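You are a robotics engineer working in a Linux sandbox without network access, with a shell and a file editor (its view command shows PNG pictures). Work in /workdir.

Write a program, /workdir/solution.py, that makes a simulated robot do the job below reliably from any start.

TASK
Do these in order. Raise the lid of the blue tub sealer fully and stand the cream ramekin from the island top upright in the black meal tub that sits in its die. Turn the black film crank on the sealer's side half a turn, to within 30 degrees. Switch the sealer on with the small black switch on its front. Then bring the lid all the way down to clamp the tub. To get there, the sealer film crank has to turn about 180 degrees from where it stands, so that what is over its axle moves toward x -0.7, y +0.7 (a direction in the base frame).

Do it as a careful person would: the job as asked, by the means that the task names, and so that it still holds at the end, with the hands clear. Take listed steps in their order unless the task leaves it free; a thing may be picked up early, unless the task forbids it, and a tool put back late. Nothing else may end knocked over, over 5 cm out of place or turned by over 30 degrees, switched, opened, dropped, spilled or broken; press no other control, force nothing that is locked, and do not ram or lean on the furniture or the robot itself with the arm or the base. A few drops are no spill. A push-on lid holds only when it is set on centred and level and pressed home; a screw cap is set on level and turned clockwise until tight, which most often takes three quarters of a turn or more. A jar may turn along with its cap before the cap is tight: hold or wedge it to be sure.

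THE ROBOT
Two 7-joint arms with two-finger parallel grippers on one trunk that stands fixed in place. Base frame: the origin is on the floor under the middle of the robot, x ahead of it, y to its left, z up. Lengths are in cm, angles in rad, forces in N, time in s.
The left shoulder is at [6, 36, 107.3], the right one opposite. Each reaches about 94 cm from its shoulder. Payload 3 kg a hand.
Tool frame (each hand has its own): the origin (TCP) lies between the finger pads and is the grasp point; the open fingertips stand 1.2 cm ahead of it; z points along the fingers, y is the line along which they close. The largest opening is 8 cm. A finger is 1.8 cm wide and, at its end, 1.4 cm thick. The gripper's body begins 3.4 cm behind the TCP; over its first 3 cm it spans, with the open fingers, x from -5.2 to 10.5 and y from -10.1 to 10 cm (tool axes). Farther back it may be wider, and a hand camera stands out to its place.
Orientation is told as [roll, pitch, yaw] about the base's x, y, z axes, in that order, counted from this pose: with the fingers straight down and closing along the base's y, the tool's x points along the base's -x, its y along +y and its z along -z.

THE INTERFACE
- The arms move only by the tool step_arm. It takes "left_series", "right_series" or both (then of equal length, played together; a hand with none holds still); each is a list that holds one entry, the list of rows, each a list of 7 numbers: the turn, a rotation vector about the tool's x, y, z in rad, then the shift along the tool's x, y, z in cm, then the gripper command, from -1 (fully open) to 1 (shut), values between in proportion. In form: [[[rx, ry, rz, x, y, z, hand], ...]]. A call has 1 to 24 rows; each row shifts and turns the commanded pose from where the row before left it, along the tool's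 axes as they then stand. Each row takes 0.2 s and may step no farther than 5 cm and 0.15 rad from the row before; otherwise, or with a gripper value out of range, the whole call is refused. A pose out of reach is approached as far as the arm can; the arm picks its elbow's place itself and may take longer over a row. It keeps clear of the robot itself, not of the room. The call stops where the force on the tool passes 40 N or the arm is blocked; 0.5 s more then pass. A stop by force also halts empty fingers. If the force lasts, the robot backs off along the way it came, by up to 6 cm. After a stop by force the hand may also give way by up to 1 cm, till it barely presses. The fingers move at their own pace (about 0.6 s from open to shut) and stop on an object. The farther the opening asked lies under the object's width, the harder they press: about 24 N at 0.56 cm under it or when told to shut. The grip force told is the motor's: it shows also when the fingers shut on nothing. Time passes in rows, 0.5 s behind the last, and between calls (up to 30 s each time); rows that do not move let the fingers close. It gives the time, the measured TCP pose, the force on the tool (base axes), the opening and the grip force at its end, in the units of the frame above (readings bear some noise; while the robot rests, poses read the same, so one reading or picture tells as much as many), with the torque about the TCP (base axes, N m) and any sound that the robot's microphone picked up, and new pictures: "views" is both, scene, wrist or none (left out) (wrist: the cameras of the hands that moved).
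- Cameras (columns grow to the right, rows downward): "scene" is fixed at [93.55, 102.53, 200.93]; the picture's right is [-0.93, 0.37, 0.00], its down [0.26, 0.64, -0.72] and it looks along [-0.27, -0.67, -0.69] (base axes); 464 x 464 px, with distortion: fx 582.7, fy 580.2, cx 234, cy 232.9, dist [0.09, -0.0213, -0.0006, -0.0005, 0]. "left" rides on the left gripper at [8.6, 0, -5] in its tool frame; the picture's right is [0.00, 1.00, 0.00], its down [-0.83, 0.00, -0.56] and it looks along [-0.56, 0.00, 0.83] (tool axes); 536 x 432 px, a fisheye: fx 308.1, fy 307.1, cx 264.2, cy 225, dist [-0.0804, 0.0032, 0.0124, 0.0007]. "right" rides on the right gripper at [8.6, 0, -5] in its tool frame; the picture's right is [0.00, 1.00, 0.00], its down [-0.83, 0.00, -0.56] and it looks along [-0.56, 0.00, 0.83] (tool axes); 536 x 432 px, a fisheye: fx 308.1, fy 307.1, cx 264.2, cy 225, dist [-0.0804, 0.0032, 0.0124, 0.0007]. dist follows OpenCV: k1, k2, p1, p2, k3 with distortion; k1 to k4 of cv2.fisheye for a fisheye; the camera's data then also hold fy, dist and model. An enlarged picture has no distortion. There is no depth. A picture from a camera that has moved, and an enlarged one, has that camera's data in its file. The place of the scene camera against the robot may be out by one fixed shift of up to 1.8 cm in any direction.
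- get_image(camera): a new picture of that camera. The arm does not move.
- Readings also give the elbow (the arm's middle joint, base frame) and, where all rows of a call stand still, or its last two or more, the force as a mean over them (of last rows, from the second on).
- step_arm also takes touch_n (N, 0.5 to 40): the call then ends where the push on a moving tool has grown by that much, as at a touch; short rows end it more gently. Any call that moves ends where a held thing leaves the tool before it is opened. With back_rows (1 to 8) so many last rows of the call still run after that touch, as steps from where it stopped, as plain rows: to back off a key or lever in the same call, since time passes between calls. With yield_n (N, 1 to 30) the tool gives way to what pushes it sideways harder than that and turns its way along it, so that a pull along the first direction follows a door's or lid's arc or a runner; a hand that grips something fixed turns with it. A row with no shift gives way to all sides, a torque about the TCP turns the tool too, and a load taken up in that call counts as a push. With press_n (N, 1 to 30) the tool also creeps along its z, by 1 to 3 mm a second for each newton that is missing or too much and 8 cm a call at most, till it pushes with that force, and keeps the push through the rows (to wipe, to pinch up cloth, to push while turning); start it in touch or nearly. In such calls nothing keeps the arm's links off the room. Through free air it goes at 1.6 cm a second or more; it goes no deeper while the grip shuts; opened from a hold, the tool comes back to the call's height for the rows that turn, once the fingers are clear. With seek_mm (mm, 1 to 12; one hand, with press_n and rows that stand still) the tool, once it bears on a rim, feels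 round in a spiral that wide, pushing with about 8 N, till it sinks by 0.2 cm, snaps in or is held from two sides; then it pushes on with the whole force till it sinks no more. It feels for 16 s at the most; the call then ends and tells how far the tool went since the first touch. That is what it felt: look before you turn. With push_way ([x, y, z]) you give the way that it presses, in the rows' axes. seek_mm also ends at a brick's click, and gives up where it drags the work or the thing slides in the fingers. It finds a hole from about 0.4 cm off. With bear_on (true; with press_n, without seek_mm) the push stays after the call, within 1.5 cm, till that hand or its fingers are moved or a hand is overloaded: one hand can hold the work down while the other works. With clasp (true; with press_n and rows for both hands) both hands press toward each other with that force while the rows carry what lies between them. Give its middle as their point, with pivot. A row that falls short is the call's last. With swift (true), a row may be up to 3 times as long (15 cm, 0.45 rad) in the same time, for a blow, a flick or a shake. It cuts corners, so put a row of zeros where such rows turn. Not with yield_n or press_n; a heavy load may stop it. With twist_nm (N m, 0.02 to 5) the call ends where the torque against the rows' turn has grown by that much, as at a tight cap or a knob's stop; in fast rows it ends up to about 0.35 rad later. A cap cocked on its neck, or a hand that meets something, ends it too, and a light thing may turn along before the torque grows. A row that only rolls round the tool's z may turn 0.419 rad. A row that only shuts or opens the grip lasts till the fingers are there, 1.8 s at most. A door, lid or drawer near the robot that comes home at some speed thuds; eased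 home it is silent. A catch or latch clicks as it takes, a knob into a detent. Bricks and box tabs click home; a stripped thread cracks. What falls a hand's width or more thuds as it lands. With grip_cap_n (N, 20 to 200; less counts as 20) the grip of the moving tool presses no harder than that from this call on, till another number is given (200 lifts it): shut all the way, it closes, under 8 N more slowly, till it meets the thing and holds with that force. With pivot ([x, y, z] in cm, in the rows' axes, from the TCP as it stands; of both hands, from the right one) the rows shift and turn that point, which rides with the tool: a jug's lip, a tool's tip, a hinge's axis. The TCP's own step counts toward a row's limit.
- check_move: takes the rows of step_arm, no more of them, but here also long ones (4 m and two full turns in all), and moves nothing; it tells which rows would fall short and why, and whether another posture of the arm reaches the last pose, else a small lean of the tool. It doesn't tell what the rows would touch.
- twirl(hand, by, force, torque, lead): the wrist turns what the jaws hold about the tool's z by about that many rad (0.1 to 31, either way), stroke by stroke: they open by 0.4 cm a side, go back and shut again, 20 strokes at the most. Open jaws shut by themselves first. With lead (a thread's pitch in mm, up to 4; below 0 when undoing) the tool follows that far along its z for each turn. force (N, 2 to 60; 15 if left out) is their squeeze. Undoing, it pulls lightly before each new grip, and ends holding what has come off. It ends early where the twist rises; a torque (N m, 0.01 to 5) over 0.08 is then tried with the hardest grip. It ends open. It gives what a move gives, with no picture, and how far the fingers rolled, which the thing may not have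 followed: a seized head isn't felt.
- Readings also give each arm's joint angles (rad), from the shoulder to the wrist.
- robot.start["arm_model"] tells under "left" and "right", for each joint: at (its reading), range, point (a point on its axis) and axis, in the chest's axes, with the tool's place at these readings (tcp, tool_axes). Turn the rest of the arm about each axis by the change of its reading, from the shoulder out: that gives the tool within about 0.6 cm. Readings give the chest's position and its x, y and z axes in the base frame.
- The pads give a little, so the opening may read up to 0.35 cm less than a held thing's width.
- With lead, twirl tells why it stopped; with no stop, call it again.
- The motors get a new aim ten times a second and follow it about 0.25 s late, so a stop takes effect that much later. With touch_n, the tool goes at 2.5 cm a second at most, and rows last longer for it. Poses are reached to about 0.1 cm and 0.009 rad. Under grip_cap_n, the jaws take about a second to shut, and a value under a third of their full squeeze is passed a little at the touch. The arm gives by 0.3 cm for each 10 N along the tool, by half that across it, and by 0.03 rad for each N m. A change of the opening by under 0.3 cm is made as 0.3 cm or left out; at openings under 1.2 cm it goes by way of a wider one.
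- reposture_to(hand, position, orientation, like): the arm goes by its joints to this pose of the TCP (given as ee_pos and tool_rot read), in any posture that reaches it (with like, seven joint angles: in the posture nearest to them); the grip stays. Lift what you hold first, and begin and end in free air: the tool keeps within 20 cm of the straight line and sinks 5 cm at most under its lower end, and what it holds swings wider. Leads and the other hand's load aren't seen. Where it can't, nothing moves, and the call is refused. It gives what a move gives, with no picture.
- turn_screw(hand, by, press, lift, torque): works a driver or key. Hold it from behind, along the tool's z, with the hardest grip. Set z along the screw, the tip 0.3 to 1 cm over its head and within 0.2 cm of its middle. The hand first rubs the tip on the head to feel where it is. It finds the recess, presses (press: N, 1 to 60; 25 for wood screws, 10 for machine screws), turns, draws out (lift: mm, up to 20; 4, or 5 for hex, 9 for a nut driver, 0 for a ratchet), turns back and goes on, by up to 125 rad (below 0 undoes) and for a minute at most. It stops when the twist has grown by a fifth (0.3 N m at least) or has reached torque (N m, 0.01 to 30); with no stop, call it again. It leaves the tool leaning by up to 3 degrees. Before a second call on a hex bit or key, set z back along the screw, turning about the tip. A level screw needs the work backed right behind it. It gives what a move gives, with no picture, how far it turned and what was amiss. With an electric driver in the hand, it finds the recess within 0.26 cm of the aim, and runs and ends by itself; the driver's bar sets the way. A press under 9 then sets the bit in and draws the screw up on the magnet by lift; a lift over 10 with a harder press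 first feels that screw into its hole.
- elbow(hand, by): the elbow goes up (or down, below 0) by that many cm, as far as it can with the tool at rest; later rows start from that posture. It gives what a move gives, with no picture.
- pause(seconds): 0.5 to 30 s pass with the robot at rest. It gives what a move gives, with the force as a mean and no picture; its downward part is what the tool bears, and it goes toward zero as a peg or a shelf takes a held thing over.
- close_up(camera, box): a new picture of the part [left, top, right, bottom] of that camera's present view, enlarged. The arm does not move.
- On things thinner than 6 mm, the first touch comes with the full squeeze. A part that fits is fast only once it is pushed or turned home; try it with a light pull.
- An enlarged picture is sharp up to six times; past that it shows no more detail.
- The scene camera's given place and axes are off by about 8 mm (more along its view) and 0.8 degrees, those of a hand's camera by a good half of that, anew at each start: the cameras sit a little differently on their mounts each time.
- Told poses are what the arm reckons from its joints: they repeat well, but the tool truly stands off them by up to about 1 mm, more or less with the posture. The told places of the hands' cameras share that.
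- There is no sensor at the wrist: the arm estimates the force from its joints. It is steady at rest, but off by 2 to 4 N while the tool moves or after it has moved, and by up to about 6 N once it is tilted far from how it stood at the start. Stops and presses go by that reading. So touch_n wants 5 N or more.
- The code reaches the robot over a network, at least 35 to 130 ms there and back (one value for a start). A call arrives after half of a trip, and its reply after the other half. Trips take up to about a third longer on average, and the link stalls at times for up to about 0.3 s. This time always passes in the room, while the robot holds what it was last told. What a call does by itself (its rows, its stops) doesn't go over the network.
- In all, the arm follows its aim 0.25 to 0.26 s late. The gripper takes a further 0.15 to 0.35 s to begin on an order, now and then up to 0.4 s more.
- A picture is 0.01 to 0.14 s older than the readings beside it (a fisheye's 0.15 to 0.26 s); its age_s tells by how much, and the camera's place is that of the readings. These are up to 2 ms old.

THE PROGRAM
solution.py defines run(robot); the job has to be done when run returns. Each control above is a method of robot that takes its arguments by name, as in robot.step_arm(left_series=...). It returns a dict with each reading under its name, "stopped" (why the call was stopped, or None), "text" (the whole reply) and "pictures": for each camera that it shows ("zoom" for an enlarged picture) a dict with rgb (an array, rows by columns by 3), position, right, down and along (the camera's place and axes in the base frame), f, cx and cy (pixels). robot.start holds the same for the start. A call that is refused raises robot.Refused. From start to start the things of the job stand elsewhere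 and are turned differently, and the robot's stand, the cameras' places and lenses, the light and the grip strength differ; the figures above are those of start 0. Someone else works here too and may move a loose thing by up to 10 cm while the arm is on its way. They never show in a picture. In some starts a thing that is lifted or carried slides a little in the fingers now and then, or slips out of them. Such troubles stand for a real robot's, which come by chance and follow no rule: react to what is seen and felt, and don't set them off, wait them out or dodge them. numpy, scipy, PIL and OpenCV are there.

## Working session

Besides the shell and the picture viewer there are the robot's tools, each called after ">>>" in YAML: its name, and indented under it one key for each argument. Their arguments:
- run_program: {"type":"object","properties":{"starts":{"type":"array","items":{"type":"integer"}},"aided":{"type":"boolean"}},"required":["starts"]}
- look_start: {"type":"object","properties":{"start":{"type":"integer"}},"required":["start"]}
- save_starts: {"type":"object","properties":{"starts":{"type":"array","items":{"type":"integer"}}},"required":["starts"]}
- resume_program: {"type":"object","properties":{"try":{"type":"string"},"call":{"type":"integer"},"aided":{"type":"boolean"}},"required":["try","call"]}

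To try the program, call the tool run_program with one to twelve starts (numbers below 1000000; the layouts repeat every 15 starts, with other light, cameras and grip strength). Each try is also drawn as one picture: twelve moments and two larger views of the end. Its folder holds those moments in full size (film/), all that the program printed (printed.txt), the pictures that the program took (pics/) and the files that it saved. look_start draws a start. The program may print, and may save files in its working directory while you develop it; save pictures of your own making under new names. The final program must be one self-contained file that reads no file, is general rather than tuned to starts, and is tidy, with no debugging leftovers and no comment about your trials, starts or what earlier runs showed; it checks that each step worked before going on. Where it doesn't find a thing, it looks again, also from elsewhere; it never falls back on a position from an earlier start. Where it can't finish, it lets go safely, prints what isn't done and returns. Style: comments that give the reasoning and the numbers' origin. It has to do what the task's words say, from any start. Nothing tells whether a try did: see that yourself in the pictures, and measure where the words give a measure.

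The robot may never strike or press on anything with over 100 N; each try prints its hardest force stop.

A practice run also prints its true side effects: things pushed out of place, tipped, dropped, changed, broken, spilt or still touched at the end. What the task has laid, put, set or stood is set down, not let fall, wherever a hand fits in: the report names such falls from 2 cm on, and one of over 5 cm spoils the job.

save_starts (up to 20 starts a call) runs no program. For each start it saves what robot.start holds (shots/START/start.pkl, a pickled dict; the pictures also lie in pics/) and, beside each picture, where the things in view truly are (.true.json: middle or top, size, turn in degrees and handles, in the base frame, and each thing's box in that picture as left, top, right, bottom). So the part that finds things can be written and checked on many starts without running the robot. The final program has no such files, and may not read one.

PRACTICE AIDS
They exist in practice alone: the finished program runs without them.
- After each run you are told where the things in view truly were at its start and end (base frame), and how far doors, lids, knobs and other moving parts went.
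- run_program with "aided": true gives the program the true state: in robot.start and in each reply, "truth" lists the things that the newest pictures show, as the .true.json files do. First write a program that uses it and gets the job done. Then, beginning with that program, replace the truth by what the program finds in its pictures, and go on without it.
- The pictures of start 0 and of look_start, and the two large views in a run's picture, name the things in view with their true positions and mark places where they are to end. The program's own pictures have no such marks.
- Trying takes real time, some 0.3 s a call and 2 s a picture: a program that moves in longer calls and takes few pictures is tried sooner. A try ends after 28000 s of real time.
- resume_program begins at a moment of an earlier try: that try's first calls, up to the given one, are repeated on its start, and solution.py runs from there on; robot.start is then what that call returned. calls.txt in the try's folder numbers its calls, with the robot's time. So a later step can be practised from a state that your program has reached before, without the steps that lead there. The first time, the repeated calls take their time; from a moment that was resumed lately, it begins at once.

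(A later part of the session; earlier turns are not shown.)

```bash
cd /workdir; cat dev/p7_parts.py dev/p9_job.py
```

```text
# --------------------------------------------------------------------------------------
# Working the lid, the crank and the switch.
# --------------------------------------------------------------------------------------

# A part that turns about a fixed axis.  grasps(angles) gives the ways to hold it: the tool's
# poses (candidates, angles, 4, 4) in the sealer frame and what speaks against each candidate.
# width is what a good grip reads, stride the angle between planned poses, pace a row's length.
# The part is seen best down the z of sight, and then to within slack degrees.
Hinged = namedtuple("Hinged", "name grasps opening width stride pace touched sight slack")
BACK_OFF = shift(0, 0, np.array([-7.0, -3.5]))


def lid_grasps(angles):
    """The bar is taken at any pitch about it, and with the fingers slanting across it."""
    along, pitch, slant, flip = grid([-2, 2], range(-75, 76, 15), range(-45, 46, 15), [0, 180])
    hold = (shift(*LID_BAR) @ shift(along, 0, 0) @ spin(X, 90 + pitch) @ spin(Y, slant)
            @ spin(Z, flip) @ shift(0, 0, 0.2))
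    return lid_frame(angles) @ hold[:, None], 0.5 * (pitch / 60) ** 2 + 0.2 * (slant / 45) ** 2


def crank_grasps(angles):
    """The grip is taken from its end, with the fingers along it or slanting across it.

    The hand best rolls with the crank.  Where it has no room to, the round grip may turn
    between the pads by 45 degrees a stroke, which rolls it 0.7 cm along them at the most.
    """
    roll, slant, share = grid(range(0, 360, 15), range(-75, 76, 15), [1, 0.5, 0])
    turned = angles - angles[0]
    slip = (1 - share) * abs(turned[-1])
    places = apply(crank_frame(angles), [CRANK_GRIP])[:, 0]
    poses = (shift(*places.T) @ spin(X, roll[:, None] - share[:, None] * turned)
             @ spin(Y, 90 + slant[:, None]))
    costs = 0.2 * np.sin(np.radians(roll + angles[0])) ** 2 + 0.2 * (slant / 60) ** 2 + slip / 100
    return poses, np.where(slip < 50, costs, np.inf)


def switch_grasps(angles):
    """The lever is pinched by its sides from above; it turns between the pads as it is lifted."""
    pitch, slant, flip = grid(range(40, 91, 4), range(-15, 16, 5), [0, 180])
    hold = spin(X, 90 + pitch) @ spin(Z, 90 + flip) @ spin(X, slant) @ shift(0, 0, -0.5)
    places = apply(switch_frame(angles), [SWITCH_HOLD])[:, 0]
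    return shift(*places.T) @ hold[:, None], 0.03 * abs(slant)


LID = Hinged("lid", lid_grasps, 3.6, 1.6, 7.0, 2.0, ("lid bar",),
             shift(-12, 0, 20) @ spin(Y, -60), 5)
CRANK = Hinged("crank", crank_grasps, 3.6, 1.8, 10.0, 0.7, ("crank grip",),
               shift(-15, -13.7, 9) @ spin(Y, -70), 15)
SWITCH = Hinged("switch", switch_grasps, 2.6, 1.2, 12.5, 0.25, ("switch", "flat things"),
                DISPLAY @ spin(X, 40), 20)


def plan_stroke(pilot, part, first, last):
    """Plans that come in to a part, turn it from the first angle to the last and back off."""
    angles = steps(first, last, part.stride)
    arc, costs = part.grasps(angles)
    arc = pilot.sealer @ arc
    paths = np.concatenate([arc[:, :1] @ BACK_OFF, arc, arc[:, -1:] @ BACK_OFF[::-1]], 1)
    scenes = [pilot.solids(**{part.name: angle}) for angle in np.pad(angles, 2, "edge")]
    return pilot.plan(paths, scenes, part.opening, part.touched, costs)


def next_pause(pilot, part, goal):
    """The angle at which the next stroke toward the goal ends; the parts stay put when let go.

    A turn is rated by its worst stroke, less 0.2 for each new grip.  It is split at its
    quarters only where one stroke leaves little room: scores near 2 mean room everywhere.
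    """
    marks = np.linspace(pilot.angles[part.name], goal, 5)

    @cache
    def score(first, last):
        plans = plan_stroke(pilot, part, marks[first], marks[last])
        return plans[0].score if plans else -np.inf

    best, pause = -np.inf, None
    for pauses in (pauses for count in range(4) for pauses in combinations((2, 1, 3), count)):
        if best > 2.0 - 0.2 * len(pauses):
            break
        ends = sorted([*pauses, 4])
        worst = min(map(score, [0] + ends, ends)) - 0.2 * len(pauses)
        if worst > best:
            best, pause = worst, marks[ends[0]]
    if pause is None:
        raise Failure(f"neither arm reaches the {part.name}")
    return pause


class Stroke:
    """One grip on a hinged part."""

    def __init__(self, pilot, part, last):
        self.pilot, self.body, self.part = pilot, pilot.body, part
        self.first = self.aim = pilot.angles[part.name]
        self.plan = pilot.begin(plan_stroke(pilot, part, self.first, last), part.opening)
        self.hand = self.plan.hand
        self.clicks = self.body.clicks
        self.sealer = pilot.sealer

    def arc(self, angles):
        return self.sealer @ self.part.grasps(np.r_[self.first, angles])[0][self.plan.choice, 1:]

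    def holds(self):
        return abs(self.body.width(self.hand) - self.part.width) < 0.5

    def take(self):
        if self.body.follow(self.hand, self.plan.path[1:3], touch_n=10):
            raise Miss(f"the hand met something on its way to the {self.part.name}")
        # At full speed the finger that comes first would jolt the arm, so the last of the
        # way is closed in the smallest steps that the gripper makes.
        before = place_of(self.body.tool(self.hand))
        stopped = self.body.grip(self.hand, *(self.part.width + np.arange(1.2, -0.1, -0.4)), 0)
        if stopped or not self.holds():
            raise Miss(f"the fingers missed the {self.part.name}")
        # The part has drawn the hand onto its true place; the whole arc is off by as much.
        self.sealer = shift(*place_of(self.body.tool(self.hand)) - before) @ self.sealer

    def turn_to(self, angle, pace, **options):
        """Follow the part's arc and note where the part is; gives why that stopped, or None."""
        angles = steps(self.aim, angle, self.part.stride)[1:]
        stopped = self.body.follow(self.hand, self.arc(angles), pace, **options)
        if not self.holds():
            raise Miss(f"the {self.part.name} slipped from the fingers")
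        # The arm gives under load, so the part's angle is read from the measured pose.
        near = steps(min(self.first, angle) - 5, max(self.first, angle) + 5, self.part.stride / 30)
        apart = length(place_of(self.arc(near)) - place_of(self.body.tool(self.hand)))
        self.pilot.angles[self.part.name] = near[np.argmin(apart)]
        self.aim = near[np.argmin(apart)] if stopped else angle
        return stopped

    def push_till_click(self, last, stride):
        """Aim ever farther past where the part sticks, so that the force grows step by step."""
        for angle in steps(self.aim, last, stride)[1:]:
            if self.body.clicks > self.clicks or self.turn_to(angle, 0.25):
                break

    def release(self):
        here = self.body.tool(self.hand)
        self.body.follow(self.hand, [here])         # takes the strain off the part
        self.body.grip(self.hand, self.part.opening)
        self.body.follow(self.hand, here @ BACK_OFF[::-1])


def display_is_lit(pilot, view):
    """Lit, its red outweighs its green and blue by 35 and more; dark, by 12 at the most."""
    rgb, _ = view.flatten(pilot.sealer @ DISPLAY, 2.5, 1.2, 0.1)
    return np.percentile(np.nan_to_num(rgb[..., 0] - rgb[..., 1:].max(-1)), 75) > 24


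def angle_in(views, pilot, part):
    """The angle at which the views show a part; None if they show too little of it."""
    if part is SWITCH:      # too small to measure, but the display tells its state
        return SWITCH_THROW * any(display_is_lit(pilot, view) for view in views)
    options = np.arange(0, LID_OPEN + 1, 1.0) if part is LID else np.arange(-60, 300, 4.0)
    states = [{**pilot.angles, part.name: angle} for angle in options]
    guesses = [(pilot.sealer, state["lid"], state["crank"]) for state in states]
    scores = sum(paint_match(view, guesses) for view in views)
    return options[np.argmax(scores)] if np.ptp(scores) > 0.004 else None


def check_part(pilot, part, hand):
    """Look whether a part that was let go stands where it was felt; else note where it does."""
    views = [pilot.view(hand)] + [pilot.view("scene")] * (part is LID)
    felt, seen = pilot.angles[part.name], angle_in(views, pilot, part)
    for _ in range(2):
        if seen is not None and abs(seen - felt) < part.slack:
            return
        if seen is not None:
            pilot.angles[part.name] = seen      # so that the arm keeps clear of it there
        views.append(pilot.look(pilot.sealer @ part.sight, 28, (0, 15, 30, 45), views[1:]))
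        seen = angle_in(views, pilot, part)
    if seen is None:
        raise Failure(f"the {part.name} cannot be seen")
    pilot.angles[part.name] = felt if abs(seen - felt) < part.slack else seen


def turn_part(pilot, part, goal, finish=None):
    """Turn a part to the goal; finish, if given, goes on from there with the same grip."""
    for _ in range(8):
        last = next_pause(pilot, part, goal)
        stroke = Stroke(pilot, part, last)
        try:
            stroke.take()
            for angle in steps(stroke.first, last, 45)[1:]:
                if stroke.turn_to(angle, part.pace):
                    raise Miss(f"the {part.name} would not move on")
            if last == goal:
                return finish and finish(stroke)
        except Miss:
            pilot.shun(stroke.plan)
            raise
        finally:
            stroke.release()
            check_part(pilot, part, stroke.hand)
    raise Miss(f"the {part.name} does not follow the hand")


# --------------------------------------------------------------------------------------
# The job.  A step that raises Miss is taken again, from whatever state it has left.
# --------------------------------------------------------------------------------------

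ATTEMPTS = 5


def locate_sealer(pilot):
    views = [pilot.view(camera, picture) for camera, picture in pilot.first_pictures.items()]
    pilot.sealer = find_sealer(views)
    for turn in (0.0, -0.9, 0.9):
        if pilot.sealer is None:
            for hand in HANDS:
                pilot.travel(hand, PARKED + turn * np.eye(7)[0])
            views = [pilot.view(camera) for camera in CAMERAS]
            pilot.sealer = find_sealer(views)
    if pilot.sealer is None:
        raise Failure("the sealer was not found")

    close, hands = [], HANDS
    for _ in range(7):
        close.append(pilot.look(label_frame(pilot.sealer), 26, (10, 25, 40), close, hands))
        hands = [close[-1].camera]
        pilot.sealer = find_sealer(views + close)
        sightings = [(view, label_edges(view, pilot.sealer)) for view in views + close]
        sightings = [(view, rays) for view, rays in sightings if rays is not None]
        while sum(view in close for view, _ in sightings) >= 3:
            sealer, corrections, misfits = fit_sealer(pilot.sealer, sightings)
            if max(misfits) < 0.15:
                pilot.sealer, pilot.doubt = sealer, 0.0
                pilot.corrections.update(corrections)
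                return
            del sightings[np.argmax(misfits)]
    raise Failure("the views of the sealer do not agree")


def raise_lid(pilot):
    def feel_for_stop(stroke):
        if not stroke.turn_to(LID_OPEN + 3, 0.2, touch_n=7):
            raise Miss("the lid's back stop was not felt")

    turn_part(pilot, LID, LID_OPEN - 2, feel_for_stop)
    if pilot.angles["lid"] < LID_OPEN - 2:
        raise Miss("the lid is not fully up")


def load_ramekin(pilot):
    carry(pilot, *pick_up(pilot, search(pilot)))
    pilot.loaded = True


def wind_film(pilot):
    turn_part(pilot, CRANK, 180)
    if abs(pilot.angles["crank"] - 180) > 15:       # half of what the task allows
        raise Miss("the crank has not made half a turn")


def switch_on(pilot):
    def snap(stroke):
        stroke.push_till_click(SWITCH_THROW + 25, 5)

    turn_part(pilot, SWITCH, SWITCH_THROW, snap)
    if pilot.angles["switch"] < SWITCH_THROW / 2:
        raise Miss("the display does not light up")


def clamp_lid(pilot):
    def clamp(stroke):
        stroke.push_till_click(-3, 0.5)

    turn_part(pilot, LID, LID_REST, clamp)
    if pilot.angles["lid"] > LID_REST / 2:
        raise Miss("the lid's latch has not taken")


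def clear_hands(pilot):
    if not all([pilot.park(hand) for hand in HANDS]):
        raise Miss("found no clear way back")


STEPS = {"find the sealer": locate_sealer,
         "raise the lid": raise_lid,
         "stand the ramekin in the tub": load_ramekin,
         "turn the film crank": wind_film,
         "switch the sealer on": switch_on,
         "clamp the lid": clamp_lid,
         "take the hands clear": clear_hands}


def persist(step, pilot):
    for _ in range(ATTEMPTS - 1):
        try:
            return step(pilot)
        except Miss as miss:
            print(f"Trying again: {miss}.")
    return step(pilot)


def run(robot):
    pilot = Pilot(Body(robot))
    for done, step in enumerate(STEPS.values()):
        try:
            persist(step, pilot)
        except (Failure, robot.Refused) as reason:
            # Every grip has been let go by now, on the way out of the step.
            print(f"Stopped: {reason}.  Not done: {', '.join(list(STEPS)[done:])}.")
            if pilot.sealer is not None:
                for hand in HANDS:
                    pilot.park(hand)
            return
    print("Done: ramekin in the tub, crank turned, sealer on, lid clamped.")
```

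```bash
cd /workdir; cat dev/p2_arm.py dev/p3_plan.py dev/p5_body.py
```

```text
# --------------------------------------------------------------------------------------
# The arms.  The link lengths are the distances between the joint points of arm_model.
# --------------------------------------------------------------------------------------

HANDS = ("left", "right")
OTHER = {"left": "right", "right": "left"}
SHOULDER = {"left": np.array([6, 36, 107.3]), "right": np.array([6, -36, 107.3])}
UPPER_ARM, FOREARM, ELBOW_OFFSET, WRIST_OFFSET, WRIST_TO_TCP = 31.6, 38.4, 8.25, 8.8, 20.7
# For each joint: quarter turns about x, then the offsets along x and z from the joint before.
LINKS = ((0, 0, 0), (-1, 0, 0), (1, 0, UPPER_ARM), (1, ELBOW_OFFSET, 0),
         (-1, -ELBOW_OFFSET, FOREARM), (1, 0, 0), (1, WRIST_OFFSET, WRIST_TO_TCP))
# A joint's angle in that chain is its reading times JOINT_SIGN plus JOINT_ZERO.
JOINT_SIGN = {"left": np.array([-1, 1, -1, -1, -1, -1, -1]),
              "right": np.array([1, 1, 1, -1, 1, -1, 1])}
JOINT_ZERO = np.array([0, 0, 0, 0, 0, np.pi, np.pi])
# The ranges of arm_model, but with joint 4 stopping short of the stretched arm (0.47).
JOINT_LOW = np.array([-2.86, -1.72, -2.86, 0.55, -2.86, -0.57, -3.64])
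JOINT_HIGH = np.array([2.86, 1.72, 2.86, 3.03, 2.86, 3.12, 2.07])
# Folded up over its own shoulder, fingers down, 55 cm over the island.
PARKED = np.array([0.0, -0.65, 0.0, 1.6, 0.0, 2.19, 0.0])

# Balls that cover the right arm's links, fitted to pictures: joint frame, x, y, z, radius.
ARM_BALLS = np.array([
    (0, 0, 0, -27, 8), (0, 0, 0, -15, 6), (0, 0, -7.5, 0, 5.6), (1, 0, 0, 7.5, 5.6),
    (1, 0, -8, 1, 6), (1, 0, -15, 0, 5.8), (2, 0, 0, -9, 6), (2, 4, 2.5, -4, 6.2),
    (2, 8.25, 5.6, 0, 5.8), (3, 0, 0, 5.6, 5.8), (3, -4.5, 4, 2.5, 6.2), (3, -8.25, 9, 0, 6),
    (4, 0, 0, -23, 5.8), (4, 0, 4.5, -18, 4.8), (4, 0, 7.5, -13, 3.8), (4, 0, 8.5, -7, 4),
    (4, 0, 8.3, 0, 5), (5, 0, 0, 0, 5.4), (5, 4.5, 0, 0, 5.2), (5, 8.8, 3.6, 0, 4.8),
    (5, 8.8, -1, 0, 4.8), (6, 0, 0, -13.5, 4.8), (6, 0, -6.5, -12.3, 3)])
FIXED_BALLS, UPPER_BALLS, WRIST_BALLS = 4, 8, 16    # where the list passes to the next part
BALL_FRAMES = ARM_BALLS[:, 0].astype(int)
# The left arm is the right one's mirror image; sideways is y or z by turns, frame by frame.
BALL_PLACES = {"right": ARM_BALLS[:, 1:4],
               "left": ARM_BALLS[:, 1:4] * np.array([(1, -1, 1), (1, 1, -1)])[BALL_FRAMES % 2]}
# Tool frame: x, y, z, radius.  The body, the block on its back, the plug (on one side or the
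# other), the camera's bracket and the camera.
HAND_BALLS = np.array(
    [(x, y, z, 1.2) for y in np.linspace(-9, 9, 10) for z in (-4.5, -6.8, -9.1) for x in (-0.9, 0.9)]
    + [(-4.3, y, z, 1.0) for y in (-1.3, 1.3) for z in (-4.3, -7.5)]
    + [(0, -8.8, -10.8, 1.5), (0, 8.8, -10.8, 1.5), (5.5, 0, -8.2, 1.3), (8.8, 0, -6.3, 2.2)])
FULL_OPENING = 8.0


def finger_balls(opening):
    return np.array([(0, side * (opening / 2 + y), z, radius) for side in (-1, 1)
                     for y, z, radius in ((0.7, 0.35, 0.95), (0.9, -1, 1.0), (1.6, -2.5, 1.2))])


def joint_frames(hand, joints):
    """The poses (..., 7, 4, 4) of the seven joint frames; the last one is the tool's."""
    angles = joints * JOINT_SIGN[hand] + JOINT_ZERO
    cos, sin = np.cos(angles), np.sin(angles)
    frames = np.zeros(angles.shape + (4, 4))
    frames[..., 3, 3] = 1
    (x, y, z), origin = np.eye(3), SHOULDER[hand]
    for i, (quarter, along_x, along_z) in enumerate(LINKS):
        if quarter:
            y, z = quarter * z, -quarter * y
        origin = origin + along_x * x + along_z * z
        c, s = cos[..., i, None], sin[..., i, None]
        x, y = c * x + s * y, c * y - s * x
        for column, vector in enumerate((x, y, z, origin)):
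            frames[..., i, :3, column] = vector
    return frames


def postures(hand, pose, last_joint):
    """The four postures (..., 4, 7) that reach a pose with joint 7 given; NaN where none does.

    Joint 7 fixes the wrist point.  The triangle of shoulder, elbow and wrist then gives
    joint 4 and the forearm's angle to the line from wrist to shoulder.  Two values of
    joint 6 give that angle, and for each the upper arm can be aimed in two ways.
    """
    a7 = (last_joint * JOINT_SIGN[hand][6] + JOINT_ZERO[6])[..., None]
    x6 = pose[..., :3, X] * np.cos(a7) - pose[..., :3, Y] * np.sin(a7)
    y6 = -pose[..., :3, Z]
    line = SHOULDER[hand] - (place_of(pose) + WRIST_TO_TCP * y6 - WRIST_OFFSET * x6)
    span = length(line)
    line = line / span[..., None]
    upper, upper_skew = np.hypot(UPPER_ARM, ELBOW_OFFSET), np.arctan2(ELBOW_OFFSET, UPPER_ARM)
    fore, fore_skew = np.hypot(FOREARM, ELBOW_OFFSET), np.arctan2(ELBOW_OFFSET, FOREARM)
    found = []
    with np.errstate(invalid="ignore", divide="ignore"):
        at_wrist = np.arccos((span**2 + fore**2 - upper**2) / (2 * span * fore)) + fore_skew
        at_elbow = np.arccos((upper**2 + fore**2 - span**2) / (2 * upper * fore))
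        a4 = at_elbow - np.pi - upper_skew - fore_skew
        sin4, cos4 = np.sin(a4)[..., None], np.cos(a4)[..., None]
        along_x, along_y = -dot(x6, line), -dot(y6, line)
        spread = np.arccos(np.cos(at_wrist) / np.hypot(along_x, along_y))
        for a6 in (np.arctan2(along_x, along_y) + side * spread for side in (1, -1)):
            sin6, cos6 = np.sin(a6)[..., None], np.cos(a6)[..., None]
            z5, x5 = sin6 * x6 + cos6 * y6, cos6 * x6 - sin6 * y6
            x4 = line - dot(line, z5)[..., None] * z5
            x4 /= length(x4)[..., None]
            a5 = np.arctan2(-dot(x5, np.cross(x4, z5)), dot(x5, x4))
            z3, x3 = sin4 * x4 + cos4 * z5, cos4 * x4 - sin4 * z5
            for side in (1, -1):
                a2 = side * np.arccos(z3[..., Z])
                a1 = np.arctan2(side * z3[..., Y], side * z3[..., X])
                outward = np.cos(a1) * x3[..., X] + np.sin(a1) * x3[..., Y]
                a3 = np.arctan2(np.cos(a1) * x3[..., Y] - np.sin(a1) * x3[..., X],
                                np.cos(a2) * outward - np.sin(a2) * x3[..., Z])
                found.append(np.stack(np.broadcast_arrays(a1, a2, a3, a4, a5, a6, a7[..., 0]), -1))
    joints = (np.stack(found, -2) - JOINT_ZERO) * JOINT_SIGN[hand]
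    middle = (JOINT_LOW + JOINT_HIGH) / 2
    return (joints - middle + np.pi) % (2 * np.pi) - np.pi + middle


def track(hand, joints, goals):
    """Where step_arm takes the joints (n, 7) for goals nearby: it moves them least."""
    for _ in range(2):
        frames = joint_frames(hand, joints)
        tool, axes = frames[:, -1], frames[:, :, :3, Z] * JOINT_SIGN[hand][:, None]
        levers = (place_of(tool)[:, None] - place_of(frames)) / 100
        rates = np.concatenate([np.cross(axes, levers), axes], -1)
        turn = np.cross(tool[:, :3, :3], goals[:, :3, :3], axis=1).sum(-1) / 2
        error = np.concatenate([(place_of(goals) - place_of(tool)) / 100, turn], -1)
        normal = np.swapaxes(rates, 1, 2) @ rates + 1e-7 * np.eye(6)
        joints = joints + (rates @ np.linalg.solve(normal, error[..., None]))[..., 0]
    return joints


def joint_margin(joints):
    """How far the joint nearest to its end is from it; below 0 for a posture that is none."""
    return np.nan_to_num(np.minimum(joints - JOINT_LOW, JOINT_HIGH - joints).min(-1), nan=-1.0)


def arm_centres(hand, frames):
    links = frames[..., BALL_FRAMES, :3, :]
    return (links[..., :3] @ BALL_PLACES[hand][..., None])[..., 0] + links[..., 3]


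def whole_arm_balls(hand, joints):
    """The balls (n, 4) of links, hand and fingers in the base frame."""
    frames = joint_frames(hand, joints)
    tool = np.vstack([HAND_BALLS, finger_balls(FULL_OPENING)])
    return np.vstack([np.c_[arm_centres(hand, frames), ARM_BALLS[:, 4]],
                      np.c_[apply(frames[-1], tool[:, :3]), tool[:, 3]]])


# --------------------------------------------------------------------------------------
# Planning.  The robot does not keep clear of the room, so every move is checked here.
# --------------------------------------------------------------------------------------

# Gaps that count as ample for fingers, hand and arm: the first two cover the errors of
# locating; the arm also needs room because its elbow's place is only predicted.
AMPLE_GAPS = np.array([0.5, 1.5, 4.0])
LEAST_ROOM = 0.4            # the least share of those gaps that is accepted
TRAVEL_GAP = 4.0            # kept on the way from one job to the next
AMPLE_MARGIN, LEAST_MARGIN = 0.35, 0.1      # from the joints' ends
LONGEST_JOINT_STEP = 0.4    # between poses of a path; more means a singular posture is near

Plan = namedtuple("Plan", "score hand choice path joints")


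def solid(frame, corners, swell=0.0):
    """A box as (the pose that takes base points to its middle and axes, its half sizes)."""
    low, high = np.array(corners, float)
    return np.linalg.inv(frame @ shift(*(low + high) / 2)), (high - low) / 2 + swell


def gap_to_solids(centres, radii, solids):
    """The least gap between balls (..., m) and boxes; below 0 where they overlap."""
    points = centres.reshape(-1, 3).T.astype(np.float32)
    nearest = np.full(points.shape[1], np.inf, np.float32)
    for inverse, half in solids:
        inverse = inverse.astype(np.float32)
        outside = np.abs(inverse[:3, :3] @ points + inverse[:3, 3:])
        outside -= half.astype(np.float32)[:, None]
        nearest = np.minimum(nearest, (np.maximum(outside, 0) ** 2).sum(0))
    return (np.sqrt(nearest).reshape(centres.shape[:-1]) - radii).min(-1)


def gap_to_balls(centres, radii, others, other_radii):
    squares = (dot(centres, centres)[..., None] + dot(others, others)[..., None, :]
               - 2 * centres @ np.swapaxes(others, -1, -2))
    return (np.sqrt(np.maximum(squares, 0)) - radii[:, None] - other_radii).min((-1, -2))


def tool_gaps(poses, solids, opening, touched=()):
    """The gaps (..., 2) of fingers and hand; the fingers may come close to what is touched."""
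    fingers = finger_balls(opening)
    untouched = [box for name, box in solids.items() if name not in touched]
    return np.stack([gap_to_solids(apply(poses, fingers[:, :3]), fingers[:, 3], untouched),
                     gap_to_solids(apply(poses, HAND_BALLS[:, :3]), HAND_BALLS[:, 3],
                                   solids.values())], -1)


def arm_gap(hand, joints, solids, other_arm):
    """The arm's gap to the room, to the other arm and to its own upper part."""
    frames = joint_frames(hand, joints)
    centres, radii = arm_centres(hand, frames), ARM_BALLS[:, 4]
    corners = np.vstack([HAND_BALLS[::7], HAND_BALLS[-3:], finger_balls(FULL_OPENING)[::3]])
    centres = np.concatenate([centres, apply(frames[..., -1, :, :], corners[:, :3])], -2)
    radii = np.concatenate([radii, corners[:, 3] + 1.0])
    moving, upper, wrist = slice(FIXED_BALLS, None), slice(UPPER_BALLS), slice(WRIST_BALLS, None)
    links = slice(FIXED_BALLS, len(ARM_BALLS))
    return np.minimum.reduce([
        gap_to_solids(centres[..., links, :], radii[links], solids.values()),
        gap_to_balls(centres[..., moving, :], radii[moving], other_arm[:, :3], other_arm[:, 3]),
        gap_to_balls(centres[..., wrist, :], radii[wrist], centres[..., upper, :], radii[upper])])


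def plan_paths(hand, now, other_arm, paths, scenes, opening, touched, costs):
    """Rate the candidate paths (c, t, 4, 4) for one hand; gives the feasible ones, best first.

    scenes holds the solids for each of the t poses.  The arm travels to a path's first pose
    by its joints, so it may begin in any posture; from there it follows by step_arm.
    """
    longest = np.hypot(UPPER_ARM, ELBOW_OFFSET) + np.hypot(FOREARM, ELBOW_OFFSET) + WRIST_OFFSET
    wrists = place_of(paths) - WRIST_TO_TCP * paths[..., :3, Z]
    choice = np.flatnonzero((length(wrists - SHOULDER[hand]).max(1) < longest) & (costs < np.inf))
    room = np.full(len(paths), np.inf)
    for t, solids in enumerate(scenes):
        gaps = tool_gaps(paths[choice, t], solids, opening, touched)
        room[choice] = np.minimum(room[choice], (gaps / AMPLE_GAPS[:2]).min(-1))
        choice = choice[room[choice] > LEAST_ROOM]

    joints = postures(hand, paths[choice, :1], np.linspace(JOINT_LOW[6], JOINT_HIGH[6], 24)[1:-1])
    usable = joint_margin(joints) > LEAST_MARGIN
    choice, joints = choice[np.nonzero(usable)[0]], joints[usable][:, None]
    for t in range(1, len(scenes)):
        ahead = track(hand, joints[:, -1], paths[choice, t])
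        usable = ((joint_margin(ahead) > LEAST_MARGIN)
                  & (np.abs(ahead - joints[:, -1]).max(-1) < LONGEST_JOINT_STEP))
        choice, joints = choice[usable], np.concatenate([joints, ahead[:, None]], 1)[usable]

    # Room and joint margin count up to what is ample.  Among equals, the path wins that is
    # nearest to the present posture and takes the least joint motion.
    strides = np.abs(np.diff(joints, axis=1, prepend=joints[:, :1])).max(-1)
    cramp = np.maximum(1 - joint_margin(joints).min(1) / AMPLE_MARGIN, 0)
    score = (1 - 2 * cramp**2 - costs[choice] - 0.06 * length(joints[:, 0] - now)
             - 0.05 * strides.sum(1) - strides.max(1))
    room = np.minimum(room[choice], 1)
    plans = []
    order = np.argsort(-(score + 2 * room))
    for batch in np.array_split(order, len(order) // 300 + 1):
        for t, solids in enumerate(scenes):
            gap = arm_gap(hand, joints[batch, t], solids, other_arm)
            room[batch] = np.minimum(room[batch], gap / AMPLE_GAPS[2])
            batch = batch[room[batch] > LEAST_ROOM]
        plans += [Plan(score[i] + 2 * room[i], hand, choice[i], paths[choice[i]], joints[i])
                  for i in batch]
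        if sum(room[batch] == 1) > 20:      # the later batches cannot beat these
            break
    return sorted(plans, key=lambda plan: -plan.score)


def plan_route(hand, start, goal, solids, other_arm, opening):
    """Postures to pass on a clear way by the joints, the goal included; None if there is none.

    Where the straight way is blocked, two trees of postures grow from its ends until they
    meet; the way through them is then pulled tight.
    """
    def gaps(joints):
        tool = tool_gaps(joint_frames(hand, joints)[:, -1], solids, opening).min(-1)
        return np.minimum(tool, arm_gap(hand, joints, solids, other_arm))

    def between(first, last, stride):
        return np.linspace(first, last, int(length(last - first) / stride) + 2)

    def clear(way):
        # Near an end, the gap that the end itself has must do; it has to grow from there.
        needed = (end_gaps - 0.3 + 4 * length(way[:, None] - ends)).min(1)
        return gaps(way) > np.minimum(needed, TRAVEL_GAP)

    def grow(tree, target):
        """Add a branch that goes toward the target while that is clear; tells if it got there."""
        branch = min(tree, key=lambda branch: length(branch[-1] - target))
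        way = between(branch[-1], target, 0.04)
        free = np.argmin(np.append(clear(way), False))
        tree.append(branch + [target if free == len(way) else way[int(0.7 * free)]])
        return free == len(way)

    def tighten(route):
        marks = np.vstack([between(*leg, 0.2)[:-1] for leg in zip(route, route[1:])] + route[-1:])
        route = [marks[0]]
        while len(marks) > 1:
            farthest = next((i for i in range(len(marks) - 1, 1, -1)
                             if clear(between(marks[0], marks[i], 0.04)).all()), 1)
            marks = marks[farthest:]
            route.append(marks[0])
        return route

    ends = np.array([start, goal])
    end_gaps = gaps(ends)
    trees = [[start]], [[goal]]
    random = np.random.default_rng(0)
    for turn in range(1500):
        mine, other = trees[turn % 2], trees[1 - turn % 2]
        if grow(other, mine[-1][-1]):
            route = trees[0][-1] + trees[1][-1][-2::-1]
            return tighten(tighten(route[::-1])[::-1])[1:]
        # Targets lie about the straight way, drawn toward the folded posture, which is roomy.
        target = start + np.clip(random.uniform(-0.5, 1.5), 0, 1) * (goal - start)
        target += random.uniform(0, 0.6) * (PARKED - target) * [0, 1, 0, 1, 0, 1, 0]
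        target += random.uniform(0.05, 0.3 + turn / 1000) * random.normal(size=7)
        grow(other, np.clip(target, JOINT_LOW + LEAST_MARGIN, JOINT_HIGH - LEAST_MARGIN))
    return None


# --------------------------------------------------------------------------------------
# The robot's controls, in terms of poses.
# --------------------------------------------------------------------------------------

FINGERS_DOWN = spin(Y, 180)     # the pose that the told orientations count from
ROWS_PER_CALL = 24


def roll_pitch_yaw(pose):
    """A tool pose's orientation as it is told; this order stays exact at a pitch of 90 degrees."""
    axes = pose @ FINGERS_DOWN
    yaw = np.arctan2(axes[Y, X], axes[X, X])
    axes = spin(Z, -np.degrees(yaw)) @ axes
    return [np.arctan2(-axes[Y, Z], axes[Y, Y]), np.arctan2(-axes[Z, X], axes[X, X]), yaw]


def turn_between(first, last):
    """The rotation vector that turns one pose into another, in the axes of the first."""
    return Rotation.from_matrix(first[:3, :3].T @ last[..., :3, :3]).as_rotvec()


class Body:
    def __init__(self, robot):
        self.robot = robot
        self.readings = dict(robot.start)
        self.clicks = 0                                         # heard so far
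        # What was last asked for.  Rows count from that pose; under load the tool lags it.
        self.opening = dict.fromkeys(HANDS, FULL_OPENING)
        self.aim = {hand: self.tool(hand) for hand in HANDS}

    def call(self, control, **arguments):
        reply = getattr(self.robot, control)(**arguments)
        self.readings.update(reply)
        self.clicks += sum("heard" in line and "click" in line for line in reply["text"].splitlines())
        return reply

    def tool(self, hand):
        axes = Rotation.from_euler("xyz", self.readings[hand + "_tool_rot"]).as_matrix()
        return make_pose(self.readings[hand + "_ee_pos"], axes) @ FINGERS_DOWN

    def joints(self, hand):
        return np.array(self.readings[hand + "_joint angles"])

    def force(self, hand):
        return np.array(self.readings[hand + "_ft_force"])

    def width(self, hand):
        return self.readings[hand + "_grip_width"]

    def row(self, hand, turn=(0, 0, 0), offset=(0, 0, 0)):
        return [float(value) for value in (*turn, *offset, 1 - 2 * self.opening[hand] / FULL_OPENING)]

    def rows(self, hand, poses, pace, turn_pace):
        """Rows through the poses, each at most pace cm and turn_pace rad long."""
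        rows = []
        for here, goal in zip([self.aim[hand], *poses], poses):
            turn, offset = turn_between(here, goal), place_of(goal) - place_of(here)
            count = int(max(length(offset) / pace, length(turn) / turn_pace)) + 1
            axes = here[:3, :3]
            for _ in range(count):
                rows.append(self.row(hand, turn / count, axes.T @ offset / count))
                axes = axes @ Rotation.from_rotvec(turn / count).as_matrix()
        return rows

    def step(self, hand, rows, **options):
        """Play the rows; gives why they were stopped, or None."""
        for first in range(0, len(rows), ROWS_PER_CALL):
            series = {hand + "_series": [rows[first:first + ROWS_PER_CALL]]}
            stopped = self.call("step_arm", views="none", **series, **options)["stopped"]
            if stopped:
                self.aim[hand] = self.tool(hand)
                return stopped
        return None

    def follow(self, hand, poses, pace=2.5, **options):
        """Move through the poses; gives why the move was stopped, or None."""
        # A row may be 5 cm and 0.15 rad long; shorter ones keep a grip calm.
        rows = self.rows(hand, poses, pace, 0.1)
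        self.aim[hand] = poses[-1]
        return self.step(hand, rows, **options)

    def can_follow(self, hand, poses):
        """Whether the robot itself finds the poses within reach from the present posture."""
        some = np.linspace(0, len(poses) - 1, min(len(poses), ROWS_PER_CALL)).astype(int)
        rows = self.rows(hand, poses[some], np.inf, np.inf)
        return "short" not in self.call("check_move", **{hand + "_series": [rows]})["text"]

    def grip(self, hand, *openings):
        """Drive the fingers through the openings, 0 for a firm grip; gives why they were stopped."""
        rows = []
        for opening in openings:
            if opening != self.opening[hand]:
                self.opening[hand] = opening
                rows.append(self.row(hand))
        return self.step(hand, rows)

    def travel(self, hand, route):
        """Go by the joints through the postures; tells whether the last one was reached."""
        for goal in route:
            start = self.joints(hand)
            # Short legs hold the arm to the straight way in joint space that was checked.
            legs = int(np.abs(goal - start).max() / 0.8) + 1
            for joints in np.linspace(start, goal, legs + 1)[1:]:
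                pose = joint_frames(hand, joints)[-1]
                try:
                    reply = self.call("reposture_to", hand=hand, position=place_of(pose).tolist(),
                                      orientation=roll_pitch_yaw(pose), like=joints.tolist())
                except self.robot.Refused:
                    return False
                self.aim[hand] = self.tool(hand)
                if reply["stopped"] or np.abs(self.joints(hand) - joints).max() > 0.25:
                    return False
        return True

    def picture(self, camera):
        return self.call("get_image", camera=camera)["pictures"][camera]
```

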